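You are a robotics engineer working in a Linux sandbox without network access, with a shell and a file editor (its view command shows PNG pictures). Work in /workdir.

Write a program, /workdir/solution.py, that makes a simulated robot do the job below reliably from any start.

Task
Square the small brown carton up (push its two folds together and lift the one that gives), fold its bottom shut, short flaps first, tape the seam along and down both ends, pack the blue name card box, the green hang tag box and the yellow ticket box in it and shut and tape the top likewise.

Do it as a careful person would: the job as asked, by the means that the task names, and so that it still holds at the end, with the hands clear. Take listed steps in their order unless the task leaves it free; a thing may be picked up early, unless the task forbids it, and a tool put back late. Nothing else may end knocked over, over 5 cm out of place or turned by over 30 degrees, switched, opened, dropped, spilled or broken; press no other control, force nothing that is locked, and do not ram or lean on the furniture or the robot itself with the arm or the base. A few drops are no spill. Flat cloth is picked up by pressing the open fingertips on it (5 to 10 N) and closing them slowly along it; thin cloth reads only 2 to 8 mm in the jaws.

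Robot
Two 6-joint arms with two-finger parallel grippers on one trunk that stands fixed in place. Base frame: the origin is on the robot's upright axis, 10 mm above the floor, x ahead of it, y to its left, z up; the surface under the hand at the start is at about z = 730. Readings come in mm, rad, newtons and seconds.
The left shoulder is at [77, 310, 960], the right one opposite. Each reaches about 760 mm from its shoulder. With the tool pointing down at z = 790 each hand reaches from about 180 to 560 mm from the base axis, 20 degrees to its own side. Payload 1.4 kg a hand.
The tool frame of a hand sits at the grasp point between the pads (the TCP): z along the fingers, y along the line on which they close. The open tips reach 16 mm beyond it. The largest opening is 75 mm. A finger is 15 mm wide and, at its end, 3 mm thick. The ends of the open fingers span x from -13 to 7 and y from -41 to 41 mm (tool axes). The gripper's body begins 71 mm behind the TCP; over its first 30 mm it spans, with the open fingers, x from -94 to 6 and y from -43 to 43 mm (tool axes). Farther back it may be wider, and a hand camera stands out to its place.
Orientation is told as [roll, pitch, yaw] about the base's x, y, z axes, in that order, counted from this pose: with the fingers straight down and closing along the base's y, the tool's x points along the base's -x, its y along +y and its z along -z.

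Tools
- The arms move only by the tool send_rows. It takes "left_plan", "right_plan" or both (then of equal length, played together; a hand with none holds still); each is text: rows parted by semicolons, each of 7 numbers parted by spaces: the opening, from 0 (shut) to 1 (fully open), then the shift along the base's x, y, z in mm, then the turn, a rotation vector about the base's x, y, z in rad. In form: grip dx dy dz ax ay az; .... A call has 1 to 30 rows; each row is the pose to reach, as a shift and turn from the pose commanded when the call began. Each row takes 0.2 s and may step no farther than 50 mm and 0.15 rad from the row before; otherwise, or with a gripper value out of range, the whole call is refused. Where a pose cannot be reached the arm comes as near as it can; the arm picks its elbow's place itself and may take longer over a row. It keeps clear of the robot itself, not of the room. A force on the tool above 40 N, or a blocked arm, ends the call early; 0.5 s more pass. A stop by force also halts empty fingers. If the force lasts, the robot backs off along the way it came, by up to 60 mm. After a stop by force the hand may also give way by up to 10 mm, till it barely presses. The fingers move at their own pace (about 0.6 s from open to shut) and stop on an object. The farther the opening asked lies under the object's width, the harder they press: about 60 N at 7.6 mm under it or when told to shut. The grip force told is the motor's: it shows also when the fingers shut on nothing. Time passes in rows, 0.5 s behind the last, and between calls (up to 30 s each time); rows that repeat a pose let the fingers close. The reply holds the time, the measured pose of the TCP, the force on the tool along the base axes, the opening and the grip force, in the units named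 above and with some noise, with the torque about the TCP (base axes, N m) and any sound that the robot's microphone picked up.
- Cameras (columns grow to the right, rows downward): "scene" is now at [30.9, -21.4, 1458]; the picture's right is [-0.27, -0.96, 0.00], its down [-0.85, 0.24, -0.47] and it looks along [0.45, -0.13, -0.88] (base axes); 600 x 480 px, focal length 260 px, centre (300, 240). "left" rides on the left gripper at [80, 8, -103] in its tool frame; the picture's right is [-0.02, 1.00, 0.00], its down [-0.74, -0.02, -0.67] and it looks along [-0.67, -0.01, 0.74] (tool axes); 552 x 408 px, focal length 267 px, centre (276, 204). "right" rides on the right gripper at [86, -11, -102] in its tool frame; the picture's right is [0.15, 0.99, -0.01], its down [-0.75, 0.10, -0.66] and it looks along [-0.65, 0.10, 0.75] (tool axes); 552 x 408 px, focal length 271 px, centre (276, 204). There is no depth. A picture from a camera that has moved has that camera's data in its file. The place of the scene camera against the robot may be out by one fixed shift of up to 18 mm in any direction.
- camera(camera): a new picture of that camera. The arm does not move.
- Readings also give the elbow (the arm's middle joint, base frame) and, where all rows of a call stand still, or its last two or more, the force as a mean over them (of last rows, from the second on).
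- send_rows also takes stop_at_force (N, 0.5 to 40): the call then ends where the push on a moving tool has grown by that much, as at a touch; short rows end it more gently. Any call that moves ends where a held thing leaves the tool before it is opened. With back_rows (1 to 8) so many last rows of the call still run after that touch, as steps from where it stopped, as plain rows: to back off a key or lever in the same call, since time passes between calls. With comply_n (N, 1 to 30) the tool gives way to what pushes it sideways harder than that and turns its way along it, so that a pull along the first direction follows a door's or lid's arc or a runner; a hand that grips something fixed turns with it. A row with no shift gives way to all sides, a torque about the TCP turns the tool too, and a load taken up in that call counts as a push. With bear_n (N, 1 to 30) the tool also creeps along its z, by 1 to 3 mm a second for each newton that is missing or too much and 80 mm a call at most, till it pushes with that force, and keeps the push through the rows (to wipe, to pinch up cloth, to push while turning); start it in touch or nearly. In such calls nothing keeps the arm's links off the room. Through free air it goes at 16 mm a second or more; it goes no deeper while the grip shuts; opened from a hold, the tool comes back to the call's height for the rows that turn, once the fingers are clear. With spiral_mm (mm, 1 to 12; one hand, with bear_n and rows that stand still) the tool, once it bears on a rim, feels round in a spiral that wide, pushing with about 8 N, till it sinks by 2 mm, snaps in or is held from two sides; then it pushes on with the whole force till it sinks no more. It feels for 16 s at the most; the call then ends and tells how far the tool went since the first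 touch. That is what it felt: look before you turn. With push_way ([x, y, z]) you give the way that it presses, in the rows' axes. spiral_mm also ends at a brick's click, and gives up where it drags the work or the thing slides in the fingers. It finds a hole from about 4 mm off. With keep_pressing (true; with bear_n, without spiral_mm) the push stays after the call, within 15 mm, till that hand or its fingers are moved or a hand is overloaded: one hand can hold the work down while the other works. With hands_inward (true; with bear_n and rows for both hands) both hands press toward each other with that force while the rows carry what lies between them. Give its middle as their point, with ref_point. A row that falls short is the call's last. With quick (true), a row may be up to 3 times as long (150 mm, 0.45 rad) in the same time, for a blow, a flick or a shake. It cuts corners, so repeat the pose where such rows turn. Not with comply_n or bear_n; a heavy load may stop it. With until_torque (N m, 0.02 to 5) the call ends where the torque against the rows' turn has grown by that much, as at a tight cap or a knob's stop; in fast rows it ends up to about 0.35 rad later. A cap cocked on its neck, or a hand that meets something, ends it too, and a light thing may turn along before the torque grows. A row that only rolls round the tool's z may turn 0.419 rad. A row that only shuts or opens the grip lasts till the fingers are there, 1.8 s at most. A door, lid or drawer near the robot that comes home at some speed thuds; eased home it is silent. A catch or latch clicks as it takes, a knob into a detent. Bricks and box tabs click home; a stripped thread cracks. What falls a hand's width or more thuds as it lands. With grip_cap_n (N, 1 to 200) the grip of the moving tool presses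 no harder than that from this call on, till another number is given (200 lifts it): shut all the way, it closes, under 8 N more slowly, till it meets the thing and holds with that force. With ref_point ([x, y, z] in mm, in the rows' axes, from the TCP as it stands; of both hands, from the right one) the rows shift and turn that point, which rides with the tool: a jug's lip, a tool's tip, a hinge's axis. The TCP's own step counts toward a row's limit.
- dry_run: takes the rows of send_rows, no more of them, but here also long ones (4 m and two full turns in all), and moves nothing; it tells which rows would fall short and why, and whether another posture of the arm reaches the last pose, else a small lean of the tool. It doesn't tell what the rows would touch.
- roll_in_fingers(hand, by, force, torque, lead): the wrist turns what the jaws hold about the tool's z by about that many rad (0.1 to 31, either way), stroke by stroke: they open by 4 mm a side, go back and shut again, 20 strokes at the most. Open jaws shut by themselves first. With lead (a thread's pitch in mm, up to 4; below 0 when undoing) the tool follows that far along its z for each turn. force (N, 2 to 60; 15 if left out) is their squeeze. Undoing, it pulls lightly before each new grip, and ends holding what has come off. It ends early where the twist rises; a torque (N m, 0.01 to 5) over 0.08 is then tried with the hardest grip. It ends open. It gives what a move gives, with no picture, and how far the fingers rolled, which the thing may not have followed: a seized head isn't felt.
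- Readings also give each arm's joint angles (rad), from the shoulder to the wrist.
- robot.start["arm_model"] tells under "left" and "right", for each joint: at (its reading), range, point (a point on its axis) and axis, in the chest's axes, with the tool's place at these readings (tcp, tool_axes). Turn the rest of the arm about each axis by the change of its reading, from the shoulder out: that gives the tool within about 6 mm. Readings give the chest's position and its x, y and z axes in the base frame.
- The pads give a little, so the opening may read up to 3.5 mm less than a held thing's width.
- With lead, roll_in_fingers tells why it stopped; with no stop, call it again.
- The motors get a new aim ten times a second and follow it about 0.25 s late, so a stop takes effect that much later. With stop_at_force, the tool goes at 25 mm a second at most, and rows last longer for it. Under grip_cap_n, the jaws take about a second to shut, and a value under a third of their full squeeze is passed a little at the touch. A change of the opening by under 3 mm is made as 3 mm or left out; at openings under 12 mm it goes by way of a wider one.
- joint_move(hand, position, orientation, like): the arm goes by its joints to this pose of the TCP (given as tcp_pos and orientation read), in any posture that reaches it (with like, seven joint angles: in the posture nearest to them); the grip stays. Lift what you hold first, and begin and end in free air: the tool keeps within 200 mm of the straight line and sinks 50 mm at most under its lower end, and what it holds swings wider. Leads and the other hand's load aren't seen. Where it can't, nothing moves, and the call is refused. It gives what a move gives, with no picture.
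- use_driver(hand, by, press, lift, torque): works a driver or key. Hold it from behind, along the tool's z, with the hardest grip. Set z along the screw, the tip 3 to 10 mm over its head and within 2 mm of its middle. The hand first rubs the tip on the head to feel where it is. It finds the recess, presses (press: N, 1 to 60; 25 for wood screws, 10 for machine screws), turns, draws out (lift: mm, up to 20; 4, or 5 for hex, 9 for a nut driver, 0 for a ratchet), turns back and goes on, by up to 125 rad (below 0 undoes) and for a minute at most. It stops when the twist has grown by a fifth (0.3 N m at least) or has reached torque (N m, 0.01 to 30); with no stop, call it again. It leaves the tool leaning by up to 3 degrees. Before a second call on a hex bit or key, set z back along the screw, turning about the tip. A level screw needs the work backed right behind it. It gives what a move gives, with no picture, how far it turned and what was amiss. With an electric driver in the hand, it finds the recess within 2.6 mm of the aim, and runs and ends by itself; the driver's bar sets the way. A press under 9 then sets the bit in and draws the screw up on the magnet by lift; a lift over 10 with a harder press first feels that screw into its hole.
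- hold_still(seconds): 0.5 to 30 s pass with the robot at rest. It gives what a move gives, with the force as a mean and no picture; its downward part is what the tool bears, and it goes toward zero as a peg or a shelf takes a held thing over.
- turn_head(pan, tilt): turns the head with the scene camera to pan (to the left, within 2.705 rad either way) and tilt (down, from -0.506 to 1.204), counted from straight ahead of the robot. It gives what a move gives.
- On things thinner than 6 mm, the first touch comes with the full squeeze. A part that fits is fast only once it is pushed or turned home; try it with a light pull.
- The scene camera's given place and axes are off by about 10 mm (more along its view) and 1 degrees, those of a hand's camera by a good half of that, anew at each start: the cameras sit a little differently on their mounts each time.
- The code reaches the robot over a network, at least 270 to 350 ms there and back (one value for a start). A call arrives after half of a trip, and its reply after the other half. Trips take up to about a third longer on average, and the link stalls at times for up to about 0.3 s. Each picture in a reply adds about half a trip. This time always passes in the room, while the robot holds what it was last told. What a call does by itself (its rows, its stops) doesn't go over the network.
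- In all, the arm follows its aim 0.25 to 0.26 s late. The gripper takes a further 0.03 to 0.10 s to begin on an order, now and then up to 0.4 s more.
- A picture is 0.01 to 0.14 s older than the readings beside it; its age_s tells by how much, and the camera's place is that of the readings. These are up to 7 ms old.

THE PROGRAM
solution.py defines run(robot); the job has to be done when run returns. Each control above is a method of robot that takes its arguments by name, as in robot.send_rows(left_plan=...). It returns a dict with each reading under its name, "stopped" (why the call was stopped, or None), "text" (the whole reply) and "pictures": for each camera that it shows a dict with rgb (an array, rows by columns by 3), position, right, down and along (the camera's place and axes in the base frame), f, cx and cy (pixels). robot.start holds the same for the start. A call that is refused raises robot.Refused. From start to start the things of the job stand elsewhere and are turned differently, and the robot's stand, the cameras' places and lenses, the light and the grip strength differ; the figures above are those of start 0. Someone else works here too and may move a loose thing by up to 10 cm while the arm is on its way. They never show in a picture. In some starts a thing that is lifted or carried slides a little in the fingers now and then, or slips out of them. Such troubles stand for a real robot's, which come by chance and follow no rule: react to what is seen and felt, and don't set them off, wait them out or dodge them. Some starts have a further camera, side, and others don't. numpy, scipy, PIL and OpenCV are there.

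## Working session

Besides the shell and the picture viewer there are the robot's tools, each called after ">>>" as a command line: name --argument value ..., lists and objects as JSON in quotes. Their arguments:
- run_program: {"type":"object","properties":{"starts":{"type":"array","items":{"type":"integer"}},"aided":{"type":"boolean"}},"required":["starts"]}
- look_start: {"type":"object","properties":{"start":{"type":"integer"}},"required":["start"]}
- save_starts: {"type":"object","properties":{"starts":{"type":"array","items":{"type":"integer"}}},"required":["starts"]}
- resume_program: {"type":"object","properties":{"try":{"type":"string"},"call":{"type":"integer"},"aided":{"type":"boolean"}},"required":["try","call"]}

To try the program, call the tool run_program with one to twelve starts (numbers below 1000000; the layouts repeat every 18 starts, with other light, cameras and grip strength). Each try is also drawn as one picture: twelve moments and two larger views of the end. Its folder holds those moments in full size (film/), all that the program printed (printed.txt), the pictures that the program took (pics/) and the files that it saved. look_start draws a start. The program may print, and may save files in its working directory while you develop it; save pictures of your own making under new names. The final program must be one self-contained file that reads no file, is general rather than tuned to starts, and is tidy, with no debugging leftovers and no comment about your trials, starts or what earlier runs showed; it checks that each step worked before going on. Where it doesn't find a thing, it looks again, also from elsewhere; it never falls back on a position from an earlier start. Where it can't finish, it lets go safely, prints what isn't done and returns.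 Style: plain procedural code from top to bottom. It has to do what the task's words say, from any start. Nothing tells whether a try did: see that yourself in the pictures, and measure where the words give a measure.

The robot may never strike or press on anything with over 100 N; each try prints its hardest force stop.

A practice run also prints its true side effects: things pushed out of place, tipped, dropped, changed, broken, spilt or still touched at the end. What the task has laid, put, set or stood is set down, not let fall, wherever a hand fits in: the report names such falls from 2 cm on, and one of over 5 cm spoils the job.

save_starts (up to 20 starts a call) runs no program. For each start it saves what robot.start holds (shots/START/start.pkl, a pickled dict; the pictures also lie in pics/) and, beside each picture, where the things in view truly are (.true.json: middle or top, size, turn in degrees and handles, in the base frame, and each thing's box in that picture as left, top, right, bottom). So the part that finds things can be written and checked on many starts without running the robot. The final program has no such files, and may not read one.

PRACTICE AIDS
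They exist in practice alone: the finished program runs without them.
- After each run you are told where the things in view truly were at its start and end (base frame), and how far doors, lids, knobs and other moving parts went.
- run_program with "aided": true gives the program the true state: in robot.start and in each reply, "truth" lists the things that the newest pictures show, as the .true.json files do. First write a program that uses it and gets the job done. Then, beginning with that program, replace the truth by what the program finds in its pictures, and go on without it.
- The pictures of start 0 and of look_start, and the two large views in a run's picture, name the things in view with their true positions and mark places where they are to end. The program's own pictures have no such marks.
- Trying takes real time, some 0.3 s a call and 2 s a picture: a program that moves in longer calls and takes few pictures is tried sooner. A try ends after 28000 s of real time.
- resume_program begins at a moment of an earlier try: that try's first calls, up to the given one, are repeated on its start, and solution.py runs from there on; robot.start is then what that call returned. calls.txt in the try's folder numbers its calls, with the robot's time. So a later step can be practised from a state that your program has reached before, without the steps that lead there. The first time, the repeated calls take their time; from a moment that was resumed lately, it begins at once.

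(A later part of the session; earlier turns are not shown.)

```bash
cd /workdir && wc -l src/*.py && cat src/i_tape.py
```

```text
   324 src/a_motion.py
   302 src/b_room.py
   537 src/c_sight.py
   198 src/d_survey.py
   151 src/e_boxes.py
   169 src/f_square.py
   123 src/g_turn.py
   211 src/h_fold.py
   401 src/i_tape.py
    63 src/j_pack.py
    32 src/k_places.py
    67 src/m_run.py
  2578 total

# ---------------------------------------------------------------- handling the tape gun

GUN_GRIP, LOOSE_GRIP, GUN_WEIGHT, GUN_MIDDLE = 200, 12, 4.5, np.array([15.0, -8, 0])
GUN_BALLS = np.array([*([x, -17, 0, 16] for x in range(-140, -20, 25)), [100, -35, 0, 32], [135, -45, 0, 28],
                      *(np.r_[ROLL + 27 * heading(k * np.pi / 3), 32] for k in range(6))])
# Grips on the handle: how far along it, the fingers' tilt toward the roll, and the camera's side.
TAPING_GRIP = (-52, 12, 1)
CARRYING_GRIPS = [(-72, tilt, -1) for tilt in (10, 22, 34, 44)] + [TAPING_GRIP]
LOOSE_GRIPS = [(-135, tilt, side) for tilt in (0, 20, -20, 40, -40, 55) for side in (-1, 1) if tilt * side > -50]


def gun_grasp(values, grip):
    (place, R), (along, tilt, side) = gun_lying(values), grip
    return aim(place + R @ [along, HANDLE.middle[1], -2],
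               tool_axes(np.sin(tilt * DEG) * R[:, 0] - np.cos(tilt * DEG) * Z, side * R[:, 0]), 60, point=-6 * X)


def gun_in_hand(grip):
    """The roller's place and the gun's axes in the tool's frame."""
    grasp, (place, R) = gun_grasp(np.zeros(4), grip), gun_lying(np.zeros(4))
    return Record(grip=grip, roller=grasp.point + (place + ROLLER - grasp.place) @ grasp.R, axes=grasp.R.T @ R)


def grip_margin(values, grip):
    grasp = gun_grasp(values, grip)
    return reach_margin("right", [grasp, changed(grasp, 70 * Z)]) / DEG


def pick_gun(grip):
    """Lifts the gun and tells whether the hand has it."""
    travel(right=changed(gun_grasp(S.gun, grip), 70 * Z))
    if not still_there("tape gun"):
        return False
    grasp = gun_grasp(S.gun, grip)
    move(10, right=changed(grasp, 45 * Z))
    settle("right", within=2)
    move(10, right=grasp)
    settle("right", within=2)
    del S.things["tape gun"]
    S.held = gun_in_hand(grip)
    S.lifted.add("tape gun")
    if grip in LOOSE_GRIPS:
        return take_up("right", LOOSE_GRIP, GUN_WEIGHT, grasp.place, grasp.place[None], [15])
    place, R = gun_lying(S.gun)
    return take_up("right", GUN_GRIP, GUN_WEIGHT, place + R @ GUN_MIDDLE, place + GUN_BALLS[:, :3] @ R.T, GUN_BALLS[:, 3])


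def put_gun(values):
    set_down("right", gun_grasp(values, S.held.grip))
    keep_gun(values)


def ready_place(margin):
    """A place near the gun in which it can be taken for taping. margin tells how easily it can be laid somewhere."""
    solids = obstacles("tape gun") + [floor_area(S.folding.place, S.folding.yaw, -300, 300, -140, 140)]

    def score(values):
        place, R = gun_lying(values)
        shape = np.c_[place + GUN_BALLS[:, :3] @ R.T, GUN_BALLS[:, 3]]
        room = [grip_margin(values, TAPING_GRIP) - 14, margin(values) - 12, gap_to(shape, solids) - 30,
                inland(shape[2:]).min() - 35]
        return 10 * np.minimum(room, 0).sum() - np.linalg.norm((values - S.gun) * [1, 1, 120, 0])

    return best_by_trial(score, [250, -700, -2.6, 0], [600, -330, 1.8, 0])


def push_gun(track):
    """The shut right fingertips come down, pass through the places that track gives for their tilt, and rise."""
    outward = heading(bearing(S.gun[:2] - [60, -300]))

    def stroke(tilt, roll):
        axes, places = tool_axes(np.sin(tilt) * outward - np.cos(tilt) * Z, -outward) @ turn(roll * Z), track(tilt)
        return [aim(place, axes) for place in (places[0] + 60 * Z, *places, 0.7 * places[-1] + 0.3 * places[-2] + 60 * Z)]

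    start, *rest = easiest("right", (stroke(tilt * DEG, roll * DEG) for tilt in (0, 20, 35, 45, 50, 55, 60)
                                     for roll in (0, 35, -35, 70, -70)), "tape gun")
    travel(right=start)
    settle("right", within=2)
    move(8, right=rest)


def swing_gun(yaw):
    """Turns the lying gun round its roll toward this yaw, by pushing its handle sideways."""
    place, R = gun_lying(S.gun)
    angle, pivot = np.clip(wrap(yaw - S.gun[2]), -55 * DEG, 55 * DEG), place + R @ ROLL
    handle, beside = R @ (HANDLE.middle - ROLL) - 3 * Z, np.sign(angle) * cross(Z, R[:, 0])
    push_gun(lambda tilt: [pivot + turn(part * (angle + 0.15 * np.sign(angle)) * Z) @ (handle + (30 + 14 * np.tan(tilt)) * beside)
                           for part in np.linspace(0, 1, 4)])
    keep_gun(np.r_[(pivot - turn(angle * Z) @ R @ ROLL)[:2], S.gun[2] + angle, S.gun[3]])


def lay_gun_flat():
    """Tips the gun from its rim onto its plate, or onto its other side if there is no room for that."""
    place, R = gun_lying(S.gun)
    hub = place + R @ ROLL
    landing = np.r_[hub - 80 * R[:, 2], ROLL_RADIUS][None]
    fits = inland(landing)[0] > 50 and gap_to(landing, obstacles("tape gun")) > 0
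    way = -R[:, 2] if fits else R[:, 2]
    push_gun(lambda tilt: [hub + 28 * Z + along * way for along in (-65, -20, 40)])
    keep_gun(np.r_[(place + 70 * way)[:2], S.gun[2], 0 if fits else UPSIDE_DOWN])


def haul_gun(grip):
    """Lifts the gun loosely by the handle's end till it hangs, and lays it ready, roller first and right side up."""
    def laying(values):
        put = changed(gun_grasp(values, (grip[0], 35, -grip[2] if S.gun[3] else grip[2])), opening=0)
        return [changed(put, along * heading(values[2]) + up * Z) for along, up in ((260, 290), (115, 215), (10, 65), (0, 0))]

    values = ready_place(lambda values: reach_margin("right", laying(values)) / DEG)
    hanging, *lowering, put = laying(values)
    if pick_gun(grip):
        if move(15, by_joints=True, right=hanging):
            move(10, right=lowering)
        set_down("right", changed(put, opening=60))
        keep_gun(values)


def shift_gun(home=None):
    """One move toward laying the gun ready for taping, or at its home."""
    ends = [S.gun] if home is None else [S.gun, home]
    grip = max(CARRYING_GRIPS, key=lambda grip: min(10, *(grip_margin(values, grip) for values in ends)))
    loose = max(LOOSE_GRIPS, key=lambda grip: min(10, grip_margin(S.gun, grip)))
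    if S.gun[3] in ON_RIM:
        lay_gun_flat()
    elif grip_margin(S.gun, grip) > 4 and not S.gun[3]:
        values = ready_place(partial(grip_margin, grip=grip)) if home is None else home
        if pick_gun(grip):
            put_gun(values)
    elif grip_margin(S.gun, loose) > 2 and "tape gun" in S.lifted:
        haul_gun(loose)
    else:
        swing_gun(bearing(S.gun[:2] - [60, -300]))


def gun_in_the_way():
    return S.gun[1] > -320


def take_gun():
    """Takes the gun for taping; where it lies badly for that, it is first laid ready."""
    for attempt in range(8):
        look_over("tape gun")
        S.gun_home = S.gun_home if "tape gun" in S.lifted else S.gun
        if S.gun[3] or gun_in_the_way() or grip_margin(S.gun, TAPING_GRIP) < 5:
            shift_gun()
        elif pick_gun(TAPING_GRIP):
            return
    raise Failed("the tape gun cannot be picked up")


def put_gun_aside():
    for attempt in range(6):
        look_round("tape gun")
        if not gun_in_the_way():
            return
        look_over("tape gun")
        shift_gun()


def put_gun_back():
    """Lays the gun where it was first gripped, and turns it as it lay in the beginning."""
    for attempt in range(6):
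        look_over("tape gun")
        off = S.gun - S.gun_home
        if np.linalg.norm(off[:2]) < 22 and abs(wrap(off[2])) < 9 * DEG and not off[3]:
            if abs(wrap(S.gun[2] - S.gun_yaw)) > 20 * DEG:
                swing_gun(S.gun_yaw)
            return park(*HANDS)
        shift_gun(S.gun_home)
    raise Failed("the tape gun is not back in its place")


def roller_at(place, way, pitch, push=NONE):
    """The gun's roller at this place, the handle leading along the way and raised by pitch."""
    x = -np.cos(pitch * DEG) * way - np.sin(pitch * DEG) * Z
    z = cross(Z, way)
    return aim(place, np.column_stack([x, cross(z, x), z]) @ S.held.axes.T, 0, push, S.held.roller)


# ---------------------------------------------------------------- taping

# The roller's track is measured from the seam's middle: along the top, round the stepped edge and down the end wall.
EDGE_RADIUS = 6.5
TRACK_RADIUS = EDGE_RADIUS + ROLLER_RADIUS
TOP_END = LENGTH / 2 + BOARD - EDGE_RADIUS
END = TOP_END + np.pi / 2 * TRACK_RADIUS - EDGE_RADIUS  # END + d lies d below the top
ROLLING_FORCE = 6.5
ROLLER_GIVE = 0.8  # mm for each N by which the pressed roller reads deeper than it is


def on_track(track, force=0.0, gap=0.0, steeper=0):
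    top, way = S.seam.top, S.seam.way
    angle = np.clip((abs(track) - TOP_END) / TRACK_RADIUS, 0, np.pi / 2)
    out = np.cos(angle) * Z + np.sign(track) * np.sin(angle) * way
    core = top + np.clip(track, -TOP_END, TOP_END) * way - max(EDGE_RADIUS, abs(track) - END) * Z
    pitch = np.interp(track, [-END - 30, -END, -90, -40, TOP_END, END + 30, END + 57], [83, 72, 73, 79, 38, 38, 43])
    return roller_at(core + (TRACK_RADIUS + gap - ROLLER_GIVE * force) * out, way, pitch + steeper, -force * out)


def low_way(ends):
    """Goals from the gun's place to one of these at an end of the carton.

    The gun stays low over the table, and flat for most of the way, so that it does not bounce far if it falls."""
    rightward, first = cross(Z, S.seam.way), changed(gun_grasp(S.gun, TAPING_GRIP), 45 * Z, opening=0)
    shift = (S.carton.place - 250 * Y - first.place) * [1, 1, 0]
    swing = wrap(-70 * DEG - S.gun[2] - 2) + 2  # the way round that the wrist allows

    def flat_way(bends):
        """Straight and turning evenly, but for bends to the side and a lag of the turn."""
        return [changed(first, part * shift + once * np.r_[bends[:2], 0] + twice * bends[2] * X,
                        R=turn((part + once * bends[3] / 250) * swing * Z) @ first.R)
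                for part in np.linspace(0, 1, 13) for once, twice in [np.sin([part * np.pi, part * 2 * np.pi])]]

    def last_leg(end, ahead):
        beside = changed(end, 125 * rightward + ahead * X)
        return [between("right", flat[-1], beside, part, False) for part in (0.25, 0.5, 0.75, 1)] + [end]

    def room(goals):
        shapes = np.array([laden_at("right", goal)[:-8] for goal in goals])
        swept = np.linspace(shapes[:-1], shapes[1:], 4, endpoint=False).reshape(-1, 4)
        gaps = [gap_to(swept, obstacles("carton")), gap_to(swept, S.things["carton"]) + 12,
                3 * reach_margin("right", goals) / DEG, 8 + inland(shapes[:, :len(GUN_BALLS)].mean(1)).min() / 8]
        return -np.linalg.norm(np.minimum(np.array(gaps) - 25, 0))

    flat = flat_way(best_by_trial(lambda bends: room(flat_way(bends)) - bends @ bends / 2000, [-80] * 4, [80] * 4, 40))
    return flat + max((last_leg(end, ahead) for end in ends for ahead in (0, 20, 40)), key=room)


def carry_gun(goals):
    """Tells whether the hand still has the gun at the last goal."""
    if not move(22, right=goals):
        back_off("right")
        if carries("right"):
            travel(22, right=goals[-1])
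    settle("right", within=5, rounds=1)
    return carries("right")


def roll(*tracks, force=ROLLING_FORCE, gap=0.0):
    """Gives what was heard on the way: tape rips off the roll as it is laid, and snaps where a strip ends."""
    S.heard = ""
    for track in tracks:
        move(6, right=on_track(track, force, gap))
        if not carries("right"):
            raise Failed("the tape gun has slipped out of the hand")
        settle("right", within=2.5, rounds=2)
    return S.heard


def press_on(track):
    """Sets the roller on the carton and gives what was heard. The touch tells where the face is."""
    heard = roll(track, force=0, gap=5)
    for force in (2, ROLLING_FORCE):
        heard += roll(track, force=force)
        goal = S.arm["right"].goal
        S.seam.top = S.seam.top + goal.push * ((where("right", goal.point) - goal.place) @ goal.push) / force ** 2
    return heard


def hop(start, end):
    """Pressing, the soft arm would shoot over an edge. So the roller goes round it free."""
    S.heard = ""
    tracks = np.linspace(start, end, 2 + int(abs(end - start) / 8))[1:]
    move(6, right=[on_track(start)] + [on_track(track, gap=8) for track in tracks])
    return S.heard


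def land(start, end):
    """Takes the strip round an edge, and tells whether it goes on there unbroken."""
    heard = hop(start, end) + press_on(end)
    for more in (0, 3, 6, 9):
        if "rip" not in heard:
            heard += roll(end + more, force=ROLLING_FORCE + 1)
    return "rip" in heard and "snap" not in heard


def roller_depth():
    return S.seam.top[2] - where("right", S.held.roller)[2]


def up_far_end(force):
    """Begins a strip halfway down the far end, and creeps up till it is heard to lie to the edge. Gives the track there."""
    heard, begun, rips = press_on(-END - 54), None, 0
    for track in -END - np.arange(50, 9, -3.5):
        heard += roll(track, force=force)
        if "snap" in heard or "rip" in heard and begun is None:
            begun, rips = roller_depth(), 0
        rips += heard.split("snap")[-1].count("rip")
        if "rip" in heard and roller_depth() < 35 and (rips > 2 or begun - roller_depth() > 15):
            break
        heard = ""
    return track


def creep(tracks):
    """Rolls on till more tape is heard to be laid, and gives the track there."""
    return next((track for track in tracks if "rip" in roll(track)), tracks[-1])


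def steadying(gun_goals):
    """The left fingertips on the taped seam, clear of the right arm as it goes through its goals."""
    right_arm = np.vstack([laden_at("right", goal) for goal in gun_goals])
    solids = obstacles("carton")

    def goal(v):
        return aim(S.seam.top + v[0] * S.seam.way, chain("left", [-0.5, 0, np.pi / 2, *v[1:]])[1], 20)

    def score(v):
        goals = [goal(v), changed(goal(v), 40 * Z)]
        shape = np.vstack([shape_at("left", g)[:-2] for g in goals])
        return min(gap_between(shape, right_arm), gap_to(shape[:28], solids), 4 * reach_margin("left", goals) / DEG,
                   -800 * goals[0].R[2, 2] - 740)

    return goal(best_by_trial(score, [-40, 0.6, -0.9, -2], [10, 2, 0.9, 2]))


def cut_tape(track):
    """Tilts the gun till its blade meets the wall."""
    S.heard = ""
    for steeper in range(6, 31, 4):
        move(6, right=on_track(track, 6, 0.45 * max(0, steeper - 8), steeper))
        if "snap" in S.heard:
            move(8, right=[changed(S.arm["right"].goal, push=NONE), on_track(track, gap=25, steeper=steeper)])
            return
    raise Failed("the tape is not cut")


def tape_far_end():
    way = low_way([on_track(track, gap=30, steeper=-10) for track in (-END - 54, -END - 25, -END, -TOP_END - 5)])
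    if not (carry_gun(way[:-1]) and carry_gun(way[-1:])):
        raise Failed("the tape gun has slipped out of the hand")
    roll(-END - np.clip(roller_depth(), 0, 54), -END - 54, force=0, gap=10)
    for force in ROLLING_FORCE + np.array([0, 0.8, 1.5]):
        if land(up_far_end(force), -90):
            return
        hop(-90, -END - 54)
    raise Failed("the tape does not stick on the far end")


def tape_top(*tracks):
    for force in ROLLING_FORCE + np.array([0, 1.5, 3]):
        heard = roll(*tracks[1:], force=force)
        if "rip" in heard and "snap" not in heard:
            return
        hop(tracks[-1], tracks[0])
        press_on(tracks[0])
    raise Failed("the tape does not stick on the seam")


def tape_near_end():
    for attempt in range(3):
        if land(creep(np.arange(87, 108, 3.5)), END + 29):
            roll(END + 34)
            return cut_tape(creep(END + np.clip(31 - roller_depth(), 0, 15) + np.arange(39, 58, 3.5)))
        hop(END + 29, 70)
        press_on(70)
        roll(86)
    raise Failed("the tape does not stick on the near end")


def tape_seam():
    """Rolls the gun up the far end, along the seam and down the near end, while the left hand holds the flaps."""
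    holding, way = changed(S.arm["left"].goal, push=NONE), -heading(wrap(S.carton.yaw, np.pi))
    S.seam = Record(top=S.carton.place + (S.table + SEAM_HEIGHT[upper_end()] - 1) * Z, way=way)
    tape_far_end()
    tape_top(-90, -62, -41)
    move(12, left=[holding, changed(holding, 16 * Z + 14 * way), changed(holding, 30 * Z + 20 * way + 150 * cross(way, Z))])
    park("left")
    tape_top(-41, -10, 20, 50, 72)
    steady = steadying([on_track(track) for track in np.linspace(72, END + 57, 4)])
    travel(left=changed(steady, 40 * Z))
    settle("left", within=3)
    move(6, left=[steady, changed(steady, push=-HOLDING_FORCE * Z)])
    roll(82)
    tape_near_end()
    move(15, right=on_track(END - 8, gap=50, steeper=20))
    move(12, left=[steady, changed(steady, 60 * Z)])
    park("left")
    keep_carton(carton_with(S.carton, taped={*S.carton.taped, upper_end()}, shear=np.pi / 2))


def taped_share():
    """The share of the seam on which the scene camera sees tape."""
    along = heading(S.carton.yaw)
    points = np.array([[S.carton.place + (S.table + SEAM_HEIGHT[upper_end()]) * Z + x * along + y * cross(Z, along)
                        for y in (-4, 4)] for x in range(-100, 101, 10)])
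    view = look("scene")
    return is_tape(colours(sample(view.rgb, project(view, points)).mean(1))).mean()


def shut_and_tape():
    bring_carton(S.taping[upper_end()], S.carton.stance, 2.2)
    take_gun()
    hold_long_flaps()
    tape_seam()
    carry_gun(low_way([S.arm["right"].goal])[::-1])
    put_gun(S.gun)
    locate_carton([S.carton])
    if taped_share() < 0.7:
        raise Failed("no tape is seen on the seam")
```

```bash
cd /workdir && cat src/m_run.py && cat dev/b.sh && cat dev/e49.py dev/e46.py
```

```text
# ---------------------------------------------------------------- the job

def stand_up():
    bring_carton(S.folding, BOTTOM_UP)


def turn_over():
    bring_carton(S.folding, TOP_UP)
    inspect_carton("left")


STEPS = [("finding the things", survey),
         ("making room", make_room),
         ("laying the flat carton ready", slide_flat_carton),
         ("squaring the carton up", square_up),
         ("standing it bottom up", stand_up),
         ("folding the short bottom flaps", fold_short_flaps),
         ("folding the long bottom flaps", crease_long_flaps),
         ("taping the bottom", shut_and_tape),
         ("putting the tape gun aside", put_gun_aside),
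         ("turning the carton over", turn_over),
         *((f"packing the {name}", partial(pack, name)) for name in BOX_COLOURS),
         ("folding the short top flaps", fold_short_flaps),
         ("folding the long top flaps", crease_long_flaps),
         ("taping the top", shut_and_tape),
         ("putting the tape gun back", put_gun_back)]


def look_afresh():
    """After trouble: long flaps that were held shut may have sprung open, and things may lie elsewhere."""
    sprung = [with_flaps(S.carton, upper_end(), [0, 2], 50)] if flap_angle(0) > 80 else []
    empty = all(name in S.things for name in BOX_COLOURS)
    locate_carton([S.carton, *sprung, *(other_stances(S.carton) if empty else [])], shear=0.04)
    view = look("scene")
    for name in ("tape gun", *BOX_COLOURS):
        note(view, name)


def carry_out(name, step):
    """Does one step, and begins it anew after trouble. Tells whether it got done."""
    for attempt in range(4):
        try:
            if attempt:
                free_hands()
            if attempt and step is not survey:
                look_afresh()
            step()
            return True
        except Exception as trouble:
            print(f"Trouble with {name}: {trouble}")
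    return False


def run(robot):
    wake(robot)
    learn_cameras()
    expect_room()
    for number, (name, step) in enumerate(STEPS):
        if not carry_out(name, step):
            with suppress(Exception):
                free_hands()
                if "tape gun" in S.lifted:
                    put_gun_back()
            print("Not done: " + ", ".join(name for name, _ in STEPS[number:]))
            return
    print("The carton is packed, and taped at the bottom and the top.")
#!/bin/bash
# usage: b.sh eN [state.pkl ...]  -> solution.py (experiment build); with several states the one nearest in time is taken
cd /workdir
cat src/[a-y]_*.py dev/dbg.py > solution.py
e=$1; shift
if [ -n "$1" ]; then python3 - "$@" >> solution.py <<'P'
import zlib,base64,pickle,sys
B=[open(f,'rb').read() for f in sys.argv[1:]]; print('BLOB=',[base64.b64encode(zlib.compress(b)) for b in B])
for f,b in zip(sys.argv[1:],B): sys.stderr.write('%s: resume at call %d\n'%(f,pickle.loads(b)['calls']))
P
fi
cat dev/$e.py >> solution.py
python3 -m py_compile solution.py && rm -rf __pycache__
def main(robot):
    if S.step==15: free_hands(); look_afresh(); steps(15,16)
    else: steps(S.step,S.step+1); look_afresh()
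def main(robot):
    steps(S.step,S.step)
```

```bash
cd /workdir && cat src/a_motion.py src/b_room.py
```

```text
import re
from contextlib import suppress
from functools import partial
from itertools import product
from types import SimpleNamespace as Record

import cv2
import numpy as np
from scipy import ndimage
from scipy.spatial.transform import Rotation

# Lengths are in mm, angles in rad and forces in N, in the robot's base frame.
HANDS = ("left", "right")
SIDE = {"left": 1, "right": -1}
X, Y, Z = np.eye(3)
NONE = np.zeros(3)
DEG = np.pi / 180

S = Record()  # the robot, its last readings and what is known of the room


class Failed(Exception):
    """A step did not work and could not be put right."""


# ---------------------------------------------------------------- geometry

def unit(v):
    return np.asarray(v, float) / np.linalg.norm(v)


def cross(a, b):
    return np.array([a[1] * b[2] - a[2] * b[1], a[2] * b[0] - a[0] * b[2], a[0] * b[1] - a[1] * b[0]])


def turn(vector):
    return cv2.Rodrigues(np.asarray(vector, float))[0]


def turn_vector(R):
    return Rotation.from_matrix(R).as_rotvec()


def heading(angle):
    return np.array([np.cos(angle), np.sin(angle), 0.0])


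def bearing(v):
    return np.arctan2(v[1], v[0])


def wrap(angle, period=2 * np.pi):
    return (angle + period / 2) % period - period / 2


def tool_axes(along, camera_side):
    """Tool orientation with the fingers along one direction and the camera toward another."""
    z = unit(along)
    x = unit(camera_side - z * (camera_side @ z))
    return np.column_stack([x, cross(z, x), z])


# ---------------------------------------------------------------- the arms
# Joints: azimuth, shoulder, elbow, wrist pitch, wrist side lean, roll.

LOW = np.array([-2.58, -1.535, 0.30, -1.535, -1.535, -2.059])
HIGH = np.array([2.58, 2.059, 3.054, 1.535, 1.535, 2.059])
STIFFNESS = np.array([80, 80, 80, 10, 10, 10]) * 1000.0
GEAR_GIVE = np.array([0.04, 0.04, 0.04, 0.4, 0.4, 0.4]) * DEG / 1000
FRICTION = np.array([3.7, 3.7, 3.7, 7.5, 7, 6]) / 1000
LOAD_FRICTION = np.array([0, 1.2, 1.2, 1.5, 5, 0]) / 1e6
UPPER_ARM, FOREARM, FOREARM_BEND = 264.0, np.hypot(245, 60), np.arctan2(60, 245)
TOOL_DOWN = np.diag([-1.0, 1.0, -1.0])
TIP = np.array([0.0, 0.0, 16.0])
OPEN = 75.0


def chain(hand, q):
    """TCP, tool axes, and each joint's place and axis."""
    ahead, left = heading(q[0]), heading(q[0] + np.pi / 2)
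    root = np.array([60.0, 300.0 * SIDE[hand], 960.0])
    shoulder = root + 20 * ahead
    elbow = shoulder + UPPER_ARM * (np.sin(q[1]) * ahead + np.cos(q[1]) * Z)
    slope = q[1] + q[2] - FOREARM_BEND
    wrist = elbow + FOREARM * (np.sin(slope) * ahead + np.cos(slope) * Z)
    pitch = q[1] + q[2] + q[3]
    link = np.sin(pitch) * ahead + np.cos(pitch) * Z
    under = np.cos(pitch) * ahead - np.sin(pitch) * Z
    knuckle = wrist + 74 * link
    z = np.cos(q[4]) * link + np.sin(q[4]) * left
    x = np.cos(q[5]) * under + np.sin(q[5]) * cross(z, under)
    return (knuckle + 166.2 * z + 44 * x, np.column_stack([x, cross(z, x), z]),
            np.array([root, shoulder, elbow, wrist, knuckle, knuckle]), np.array([Z, left, left, left, -under, z]))


def joints_for(hand, p, R):
    """The one posture that gives this pose. Beyond reach, the elbow angle comes out below its range."""
    z = R[:, 2]
    w = p - 166.2 * z - 44 * R[:, 0] - [60, 300 * SIDE[hand], 960]
    azimuth = bearing(w)
    ahead, left = heading(azimuth), heading(azimuth + np.pi / 2)
    pitch = wrap(np.arctan2(-z[2], z @ ahead) - 1) + 1
    r, v = w @ ahead - 20 - 74 * np.cos(pitch), w[2] + 74 * np.sin(pitch)
    d = np.clip(np.hypot(r, v), 30, UPPER_ARM + FOREARM - 0.01)
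    shoulder = np.arctan2(r, v) - np.arccos((UPPER_ARM ** 2 + d * d - FOREARM ** 2) / (2 * UPPER_ARM * d))
    elbow = np.pi + FOREARM_BEND - np.arccos((UPPER_ARM ** 2 + FOREARM ** 2 - d * d) / (2 * UPPER_ARM * FOREARM))
    under = -np.sin(pitch) * ahead - np.cos(pitch) * Z
    return np.array([azimuth, shoulder, elbow - max(0, np.hypot(r, v) - d) / 100, pitch + np.pi / 2 - shoulder - elbow,
                     np.arcsin(np.clip(z @ left, -1, 1)), np.arctan2(cross(under, R[:, 0]) @ z, under @ R[:, 0])])


def joint_margin(q):
    """The least angle to a joint's limit; 2 mm left to stretch count as a degree."""
    return min(np.minimum(q - LOW, HIGH - q).min(), 0.56 * (q[2] - FOREARM_BEND) ** 2)


def torques(links, force, place):
    return np.einsum("ij,ij->i", links[3], np.cross(place - links[2], force))


def own_weight(links):
    _, R, at, _ = links
    masses = ((2, 14.4, (at[1] + at[2]) / 2), (3, 9.6, (at[2] + at[3]) / 2), (4, 4.6, 0.2 * at[3] + 0.8 * at[4]),
              (6, 10.3, at[5] + 63 * R[:, 2]))
    return sum(torques(links, -weight * Z, place) * (np.arange(6) < count) for count, weight, place in masses)


def load_torques(hand, links):
    weight, place = S.arm[hand].load
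    return torques(links, -weight * Z, links[0] + links[1] @ place)


def reading_error(hand, q):
    """What the true joint angles have over those that are read."""
    links = chain(hand, q)
    return S.arm[hand].offset + GEAR_GIVE * (own_weight(links) + load_torques(hand, links))


def read_pose(hand):
    return (np.array(S.now[hand + "_tcp_pos"], float),
            Rotation.from_euler("xyz", S.now[hand + "_orientation"]).as_matrix() @ TOOL_DOWN)


def read_joints(hand):
    return joints_for(hand, *read_pose(hand))


def true_pose(hand, q=None):
    q = read_joints(hand) if q is None else q
    p, R = chain(hand, q + reading_error(hand, q))[:2]
    return p + S.arm[hand].shift, R


def where(hand, point=TIP):
    p, R = true_pose(hand)
    return p + R @ point


def aim(place, R, opening=0.0, push=NONE, point=TIP):
    """A goal for a hand: its point (tool axes) at this place, pushing with this force; opening in mm."""
    return Record(place=np.array(place, float), R=R, opening=opening, push=np.array(push, float), point=point)


def changed(goal, shift=NONE, **values):
    return Record(**{**vars(goal), "place": goal.place + shift, **values})


def posture(hand, goal):
    return joints_for(hand, goal.place - goal.R @ goal.point - S.arm[hand].shift, goal.R)


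def reach_margin(hand, goals):
    return min(joint_margin(posture(hand, goal) - S.arm[hand].offset) for goal in goals)


def command_for(hand, goal):
    """The pose to command so that the soft joints come to rest at the goal and push as it says."""
    arm = S.arm[hand]
    q = posture(hand, goal)
    links = chain(hand, q)
    q = q - reading_error(hand, q)
    arm.sense = np.clip(arm.sense + (q - arm.wanted) / 0.003, -1, 1)
    arm.wanted = q
    effort = torques(links, goal.push, goal.place) - load_torques(hand, links)
    friction = FRICTION + LOAD_FRICTION * np.abs(effort - own_weight(links))
    q = q + effort / STIFFNESS + friction * arm.sense + arm.trim
    return chain(hand, np.clip(q, LOW + 0.01, HIGH - 0.01))[:2]


def rows_for(paths):
    """For each row, every hand's opening and commanded pose; a step that is too long for one row is divided."""
    rows, last = [], {hand: S.arm[hand].command for hand in paths}
    for goals in zip(*paths.values()):
        commands = {hand: command_for(hand, goal) for hand, goal in zip(paths, goals)}
        steps = {hand: (p - last[hand][0], turn_vector(R @ last[hand][1].T)) for hand, (p, R) in commands.items()}
        count = 1 + int(max(max(np.linalg.norm(shift) / 49, np.linalg.norm(angle) / 0.145) for shift, angle in steps.values()))
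        for part in np.arange(1, count + 1) / count:
            rows.append({hand: (goal.opening, last[hand][0] + part * steps[hand][0], turn(part * steps[hand][1]) @ last[hand][1])
                         for hand, goal in zip(paths, goals)})
        last = commands
    return rows


def play(paths, **options):
    """Sends each hand through its goals, one a row. Tells whether all rows were played."""
    rows = rows_for(paths)
    for first in range(0, len(rows), 30):
        plans, before = {}, {hand: (0, *S.arm[hand].command) for hand in paths}
        for hand, (_, p0, R0) in before.items():
            part = [row[hand] for row in rows[first:first + 30]]
            plans[hand + "_plan"] = ";".join(" ".join("%.5f" % v for v in (opening / OPEN, *(p - p0), *turn_vector(R @ R0.T)))
                                             for opening, p, R in part)
            S.arm[hand].command = part[-1][1:]
        S.now = S.robot.send_rows(**plans, **options)
        S.heard += "".join(line for line in S.now["text"].splitlines() if line.startswith("heard"))
        short = dict(re.findall(r"(left|right) hand out of reach.*?row (\d+)", S.now["text"]))
        if S.now["stopped"] or short:
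            for hand, path in paths.items():
                take_stock(hand, path[-1])
                if not S.now["stopped"]:
                    reached = min(map(int, short.values())) - (hand in short)
                    S.arm[hand].command, S.arm[hand].unsure = [before, *rows[first:]][reached][hand][1:], True
            return False
    for hand, path in paths.items():
        S.arm[hand].goal = path[-1]
    return True


def relax(hand):
    """Commands the arm to where it stands. After a row that fell short, its commanded pose is only roughly known."""
    pose = read_pose(hand)
    with suppress(S.robot.Refused):
        S.now = S.robot.joint_move(hand=hand, position=list(S.now[hand + "_tcp_pos"]),
                                   orientation=list(S.now[hand + "_orientation"]), like=list(S.now[hand + "_joint angles"]))
        S.arm[hand].command, S.arm[hand].unsure = pose, False


def take_stock(hand, goal):
    """Notes that the arm is commanded to where it stands, as at the start and after a stop."""
    arm = S.arm[hand]
    arm.command, arm.wanted, arm.sense = read_pose(hand), read_joints(hand), np.zeros(6)
    arm.goal = aim(where(hand, goal.point), true_pose(hand)[1], goal.opening, point=goal.point)


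def between(hand, a, b, part, by_joints):
    if by_joints:
        p, R = chain(hand, (1 - part) * posture(hand, a) + part * posture(hand, b))[:2]
        place = p + S.arm[hand].shift + R @ b.point
    else:
        place = (1 - part) * (a.place + a.R @ (b.point - a.point)) + part * b.place
        R = turn(part * turn_vector(b.R @ a.R.T)) @ a.R
    return aim(place, R, b.opening, (1 - part) * a.push + part * b.push, b.point)


def rows_needed(hand, a, b, step, by_joints):
    """So many rows keep each step within step mm, and its turn and change of force in proportion."""
    goals = [between(hand, a, b, part, by_joints) for part in np.linspace(0, 1, 5)]
    need = 0
    for g, h in zip(goals, goals[1:]):
        shift = max(np.linalg.norm(h.place - g.place), np.linalg.norm(h.place - g.place - (h.R - g.R) @ b.point))
        angle = np.linalg.norm(turn_vector(h.R @ g.R.T))
        wrist = np.abs((posture(hand, h) - posture(hand, g))[3:] * [250, 180, 60]).max()
        need = max(need, max(shift / step, wrist / step, angle / 0.09) + np.linalg.norm(h.push - g.push) / 2.5)
    return max(1, int(np.ceil(4 * need)))


def move(step=30, by_joints=False, options=None, **goals):
    """Moves one hand, or both in step, through a goal or a list of goals."""
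    goals = {hand: goal if isinstance(goal, list) else [goal] for hand, goal in goals.items()}
    paths = {hand: [] for hand in goals}
    last = {hand: S.arm[hand].goal for hand in goals}
    for hand in goals if by_joints else ():
        S.arm[hand].trim = np.zeros(6)
    for stage in zip(*goals.values()):
        stage = dict(zip(goals, stage))
        count = max(rows_needed(hand, last[hand], stage[hand], step, by_joints) for hand in stage)
        for hand in stage:
            paths[hand] += [between(hand, last[hand], stage[hand], (i + 1) / count, by_joints) for i in range(count)]
        last = stage
    return play(paths, **(options or {}))


def open_fingers(hand, opening):
    goal = changed(S.arm[hand].goal, opening=opening, push=NONE)
    play({hand: [goal] * 3})
    return goal


def back_off(*hands, up=60, **values):
    """The hands stop pushing and rise from where they are."""
    here = {hand: changed(S.arm[hand].goal, place=where(hand, S.arm[hand].goal.point), push=NONE, **values) for hand in hands}
    move(12, **{hand: [goal, changed(goal, up * Z)] for hand, goal in here.items()})


def miss(hand):
    """How far the hand is from its goal, not counting the direction in which it presses on something."""
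    goal = S.arm[hand].goal
    error = goal.place - where(hand, goal.point)
    return np.linalg.norm(error - goal.push * (error @ goal.push) / (goal.push @ goal.push + 1e-9))


def settle(*hands, within=1.5, rounds=3):
    """Trims the commands till the readings agree with the goals, and leaves a push as it is."""
    for _ in range(rounds):
        off = [hand for hand in hands if miss(hand) > within]
        if not off:
            return
        for hand in off:
            arm = S.arm[hand]
            error = arm.wanted - read_joints(hand)
            pressing = torques(chain(hand, arm.wanted), arm.goal.push, arm.goal.place)
            error -= pressing / STIFFNESS * (pressing @ error) / (pressing @ (pressing / STIFFNESS) + 1e-9)
            arm.trim = np.clip(arm.trim + 0.6 * error, -0.05, 0.05)
            arm.sense = np.where(np.abs(error) > 0.002, 0.5 * (arm.sense + np.sign(error)), arm.sense)
        play({hand: [S.arm[hand].goal] for hand in off})


def wake(robot):
    S.robot, S.now, S.heard = robot, robot.start, ""
    S.arm = {hand: Record(offset=np.zeros(6), shift=NONE, trim=np.zeros(6), load=(0.0, NONE), carried=np.zeros((0, 4)),
                          unsure=False) for hand in HANDS}
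    for hand in HANDS:
        take_stock(hand, aim(NONE, TOOL_DOWN, min(OPEN, S.now[hand + "_width"])))


# ---------------------------------------------------------------- keeping clear

# Balls (x, y, z, radius) that cover one finger, less half the opening in y, and the gripper's body.
FINGER = np.array([[0, 1, 12, 4], [-4, 3, -5, 10], [-14, 6, -30, 18], [-12, 12, -56, 20], [-45, 8, -52, 20],
                   [-78, 6, -60, 16]], float)
GRIPPER = np.array([[-16, 22, -84, 23], [-16, -22, -84, 23], [-72, 22, -84, 23], [-72, -22, -84, 23],
                    [-44, 0, -115, 32], [-44, 0, -150, 32], [-44, 0, -185, 33]], float)


def balls(hand, q, opening):
    """The arm as balls, from the two fingertips back to the shoulder."""
    p, R, at, axes = chain(hand, q)
    one = FINGER + [0, opening / 2, 0, 0]
    lens = S.camera[hand].place
    stalk = [np.r_[lens + part * ([-15, 0, -130] - lens), r] for part, r in ((0, 18), (0.3, 10), (0.55, 10), (0.8, 10))]
    tool = np.vstack([np.stack([one, one * [1, -1, 1, 1]], 1).reshape(-1, 4), GRIPPER, stalk])
    forearm = at[2] + 60 * turn(-(np.pi / 2 - FOREARM_BEND) * axes[1]) @ unit(at[3] - at[2])
    arm = [np.r_[at[4] + 55 * axes[4], 38], np.r_[(at[3] + at[4]) / 2 + 30 * axes[4], 35], np.r_[at[2], 55],
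           np.r_[forearm, 52], np.r_[at[3], 44]]
    arm += [np.r_[place, 38] for place in np.linspace(forearm, at[3], 7)[1:-1]]
    arm += [np.r_[place, 42] for place in np.linspace(at[1], at[2], 6)]
    arm += [np.r_[at[0], 58], np.r_[at[0] - 60 * Z, 55]]
    return np.vstack([np.c_[p + tool[:, :3] @ R.T, tool[:, 3]], arm]) + np.r_[S.arm[hand].shift, 0]


def block(middle, R, size):
    return Record(middle=np.asarray(middle, float), R=R, half=np.asarray(size, float) / 2)


def distances(points, solid):
    d = np.abs((points - solid.middle) @ solid.R) - solid.half
    return np.linalg.norm(np.maximum(d, 0), axis=-1) + np.minimum(d.max(-1), 0)


def gap_to(shape, solids):
    return min([(distances(shape[:, :3], solid) - shape[:, 3]).min() for solid in solids], default=1000)


def gap_between(a, b):
    return (np.linalg.norm(a[:, None, :3] - b[:, :3], axis=2) - a[:, None, 3] - b[:, 3]).min()


def other(hand):
    return HANDS[hand == "left"]


def shape_at(hand, goal):
    return balls(hand, posture(hand, goal), goal.opening)


def laden(hand, q, opening):
    """What the hand carries and the arm, as balls."""
    (p, R), carried = chain(hand, q)[:2], S.arm[hand].carried
    return np.vstack([np.c_[p + S.arm[hand].shift + carried[:, :3] @ R.T, carried[:, 3]], balls(hand, q, opening)])


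def laden_at(hand, goal=None):
    goal = goal or S.arm[hand].goal
    return laden(hand, posture(hand, goal), goal.opening)


def clearance(hand, q, opening, solids, other_arm):
    shape = laden(hand, q, opening)
    return min((shape[:, 2] - shape[:, 3]).min() - S.table, gap_to(shape[:-8], solids), gap_between(shape, other_arm),
               gap_between(shape[:-16], shape[-8:]))


def obstacles(*but):
    trunk = [block([0, 0, 856], np.eye(3), [372, 1030, 44]), block([0, 0, 1180], np.eye(3), [60, 60, 660])]
    return trunk + [solid for name, solids in S.things.items() if name not in but for solid in solids]


def goal_at(hand, q, opening):
    p, R = chain(hand, q)[:2]
    return aim(p + S.arm[hand].shift + R @ TIP, R, opening)


def strained(hand, goal):
    """The pose that is commanded for a goal's push."""
    q = posture(hand, goal)
    return goal_at(hand, q + torques(chain(hand, q), goal.push, goal.place) / STIFFNESS, goal.opening)


def route(hand, goal, wanted=25):
    """Postures by way of which the arm swings to the goal clear of everything known."""
    a, b = posture(hand, S.arm[hand].goal), posture(hand, goal)
    solids, other_arm = obstacles(), laden_at(other(hand))
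    at_ends = [clearance(hand, q, goal.opening, solids, other_arm) for q in (a, b)]

    def lack(stops, worst):
        found = 0
        for q0, q1 in zip(stops, stops[1:]):
            for q in np.linspace(q0, q1, 2 + int(np.abs((q1 - q0) * [12, 12, 10, 7, 6, 5]).max()))[1:]:
                need = min(wanted, *(gap - 3 + 40 * np.abs(q - end).max() for gap, end in zip(at_ends, (a, b))))
                found = max(found, need - clearance(hand, q, goal.opening, solids, other_arm))
                if found >= worst:
                    return found
        return found

    best, least = [], lack([a, b], 1000)
    chance = np.random.default_rng(0)
    for attempt in range(150):
        if least <= 0:
            break
        raised = np.array([0, -0.25, -0.1, 0, 0, 0]) * chance.uniform(0.3, 1.8)
        vias = [np.clip(a + part * (b - a) + raised + chance.normal(0, 0.05 + attempt / 300, 6), LOW + 0.15, HIGH - 0.15)
                for part in ([0.5] if attempt % 2 == 0 else [0.15, 0.85])]
        found = lack([a, *vias, b], least)
        if found < least:
            best, least = vias, found
    if least > wanted:
        raise Failed(f"the {hand} arm finds no free way")
    return [goal_at(hand, q, goal.opening) for q in best] + [goal]


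def shy_away(hand):
    """Moves the arm a little, to where it has more room."""
    goal, solids, other_arm = S.arm[hand].goal, obstacles(), laden_at(other(hand))
    q = posture(hand, goal)
    freer = best_by_trial(lambda trial: clearance(hand, trial, goal.opening, solids, other_arm + [0, 0, 0, 25]),
                          np.maximum(q - 0.12, LOW + 0.05), np.minimum(q + 0.12, HIGH - 0.05), 40)
    move(15, by_joints=True, **{hand: goal_at(hand, freer, goal.opening)})


def travel(step=36, **goals):
    """Swings the hands to their goals, one after the other."""
    for hand, goal in goals.items():
        if reach_margin(hand, [goal]) < -4 * DEG:
            raise Failed(f"the {hand} arm does not reach where it has to")
        for attempt in range(4):
            if not carries(hand):
                unload(hand)
            if not move(step, by_joints=True, **{hand: route(hand, goal, 25 + 8 * attempt)}):
                shy_away(hand)
            elif S.arm[hand].unsure and attempt < 3 or miss(hand) > 25:
                relax(hand)
            else:
                break
        else:
            raise Failed(f"the {hand} arm is held up on its way")


def parked(hand):
    return goal_at(hand, np.array([0.75 * SIDE[hand], -0.2, 1.75, 1.2, 0, 0]), S.arm[hand].goal.opening)


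def park(*hands):
    travel(**{hand: parked(hand) for hand in hands if np.linalg.norm(where(hand) - parked(hand).place) > 25})


# ---------------------------------------------------------------- carrying

HELD_WIDTH = {"left": (45, 68), "right": (15, 28)}  # a box, the tape gun's handle


def carries(hand):
    low, high = HELD_WIDTH[hand]
    return len(S.arm[hand].carried) > 0 and low < S.now[hand + "_width"] < high


def unload(hand):
    S.arm[hand].load, S.arm[hand].carried = (0.0, NONE), np.zeros((0, 4))


def take_up(hand, grip, weight, middle, places, radii):
    """Grips and lifts a thing, whose shape is given as balls. Tells whether the hand has it."""
    arm = S.arm[hand]
    arm.taken_at = arm.goal
    move(options=dict(grip_cap_n=grip), **{hand: [changed(arm.goal, opening=0)] * 7})
    p, R = true_pose(hand)
    arm.load, arm.carried = (weight, (middle - p) @ R), np.c_[(places - p) @ R, radii]
    if carries(hand):
        move(12, **{hand: changed(arm.goal, 70 * Z)})
    if not carries(hand):
        unload(hand)
        move(12, **{hand: [changed(arm.goal, opening=arm.taken_at.opening)] * 3 + [changed(arm.taken_at, 70 * Z)]})
    return carries(hand)


def set_down(hand, put):
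    """Lays down what the hand carries, unless it slips out on the way."""
    travel(22, **{hand: changed(put, 65 * Z, opening=0)})
    settle(hand, within=3)
    if carries(hand):
        move(8, **{hand: changed(put, -Z, opening=0)})
    unload(hand)
    here = S.arm[hand].goal
    move(12, **{hand: [here] + [changed(here, opening=put.opening)] * 3 + [changed(put, 70 * Z)]})


def free_hands():
    """Each hand stops pressing, lays what it carries back where that was taken, and goes out of the way."""
    for hand in HANDS[::-1]:
        goal = S.arm[hand].goal
        here = changed(goal, place=where(hand, goal.point), push=NONE, opening=0 if carries(hand) else max(goal.opening, 25))
        away = -20 * unit(goal.push) if goal.push.any() else NONE
        move(10, **{hand: [here, here, changed(here, away), changed(here, away + 45 * Z)]})
        if carries(hand):
            set_down(hand, S.arm[hand].taken_at)
        park(hand)


# ---------------------------------------------------------------- cameras

def picture_axes(picture):
    u, _, v = np.linalg.svd(np.column_stack([picture["right"], picture["down"], picture["along"]]))
    return u @ v


def learn_cameras():
    """Where each hand camera is said to sit on its tool. Calibration finds each camera's error and colour cast."""
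    S.camera = {"scene": Record(error=np.zeros(6), cast=1)}
    for hand in HANDS:
        picture, (p, R) = S.now["pictures"][hand], read_pose(hand)
        S.camera[hand] = Record(place=R.T @ (picture["position"] - p), axes=R.T @ picture_axes(picture),
                                error=np.zeros(6), cast=1)


def look(name):
    picture = S.robot.camera(camera=name)["pictures"][name]
    view = Record(name=name, rgb=np.float32(picture["rgb"] / S.camera[name].cast), f=picture["f"],
                  centre=np.array([picture["cx"], picture["cy"]]) - 0.5,
                  told=(np.array(picture["position"], float), picture_axes(picture)),
                  joints=read_joints(name) if name in HANDS else None,
                  arms=[balls(h, read_joints(h) + S.arm[h].offset, S.now[h + "_width"]) for h in HANDS])
    return located(view)


def located(view):
    """Gives the view its camera's place and axes by the present calibration."""
    camera = S.camera[view.name]
    if view.name in HANDS:
        p, R = true_pose(view.name, view.joints)
        place, axes = p + R @ camera.place, R @ camera.axes
    else:
        place, axes = view.told
    view.place, view.axes = place + axes @ camera.error[:3], axes @ turn(camera.error[3:])
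    return view


def project(view, points):
    d = (points - view.place) @ view.axes
    return view.centre + view.f * d[..., :2] / np.maximum(d[..., 2:], 1)


def sample(image, pixels):
    """Values of an image at a 2-D array of pixel positions."""
    return cv2.remap(image, np.ascontiguousarray(pixels, np.float32), None, cv2.INTER_LINEAR,
                     borderMode=cv2.BORDER_REPLICATE)


def viewpoints(hand, target, count, ranges=(270, 340), least_slope=42 * DEG, screens=()):
    """Goals, as unlike each other as may be, from which the hand's camera looks down on the target, past the screens."""
    sight = unit([-0.38, 0, 0.92])
    azimuth = bearing(target - [60, 300 * SIDE[hand], 0])
    solids, other_arm = obstacles(), laden_at(other(hand))
    found = []
    for *wrist, distance in product(range(10, 120, 15), range(-60, 61, 20), range(-100, 101, 25), ranges):
        R = chain(hand, np.r_[azimuth, 0, np.pi / 2, np.array(wrist) * DEG])[1]
        if (R @ sight)[2] < -np.sin(least_slope):
            q = posture(hand, aim(target - distance * R @ sight, R, point=S.camera[hand].place))
            ray = np.c_[target - np.outer(np.linspace(60, distance, 12), R @ sight), np.linspace(25, 12, 12)]
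            if joint_margin(q) > 0.12 and gap_to(ray, screens) > 0 and clearance(hand, q, OPEN, solids, other_arm) > 45:
                found.append(q)
    if not found:
        return []
    found = np.array(found)
    chosen = [found[np.argmin(np.linalg.norm(found - found.mean(0), axis=1))]]
    while len(chosen) < min(count, len(found)):
        apart = np.linalg.norm((found[:, None] - chosen) * [1, 1, 1, 1, 1.3, 0.6], axis=2).min(1)
        chosen.append(found[apart.argmax()])
    return [goal_at(hand, q, OPEN) for q in sorted(chosen, key=lambda q: q[5] + 0.5 * q[4])]


def room_along(hand, goals, solids):
    shapes = [shape_at(hand, goal) for goal in goals]
    return min(min(gap_to(shape[:-8], solids), (shape[6:, 2] - shape[6:, 3]).min() - S.table) for shape in shapes)


def ease(hand, goals, solids):
    """How freely the arm passes through these goals: the less of its joints' margin (degrees) and its room (mm)."""
    margin = reach_margin(hand, goals) / DEG
    return min(margin, room_along(hand, goals, solids)) if margin > 0 else margin


def easiest(hand, plans, *touched):
    """The first plan, a list of goals, that the arm follows with ease; failing that, the least cramped one."""
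    solids = obstacles(*touched)
    return max(plans, key=lambda goals: min(15, ease(hand, goals, solids)))


def best_by_trial(score, low, high, tries=150):
    """Values within the bounds that score well."""
    chance, found = np.random.default_rng(0), []
    for values in sorted(chance.uniform(low, high, (tries, len(low))), key=score)[-3:]:
        best = score(values)
        for size in np.linspace(0.12, 0.01, tries):
            trial = np.clip(values + chance.normal(0, size * np.subtract(high, low)), low, high)
            best, values = max((best, values), (score(trial), trial), key=lambda pair: pair[0])
        found.append(values)
    return max(found, key=score)
```

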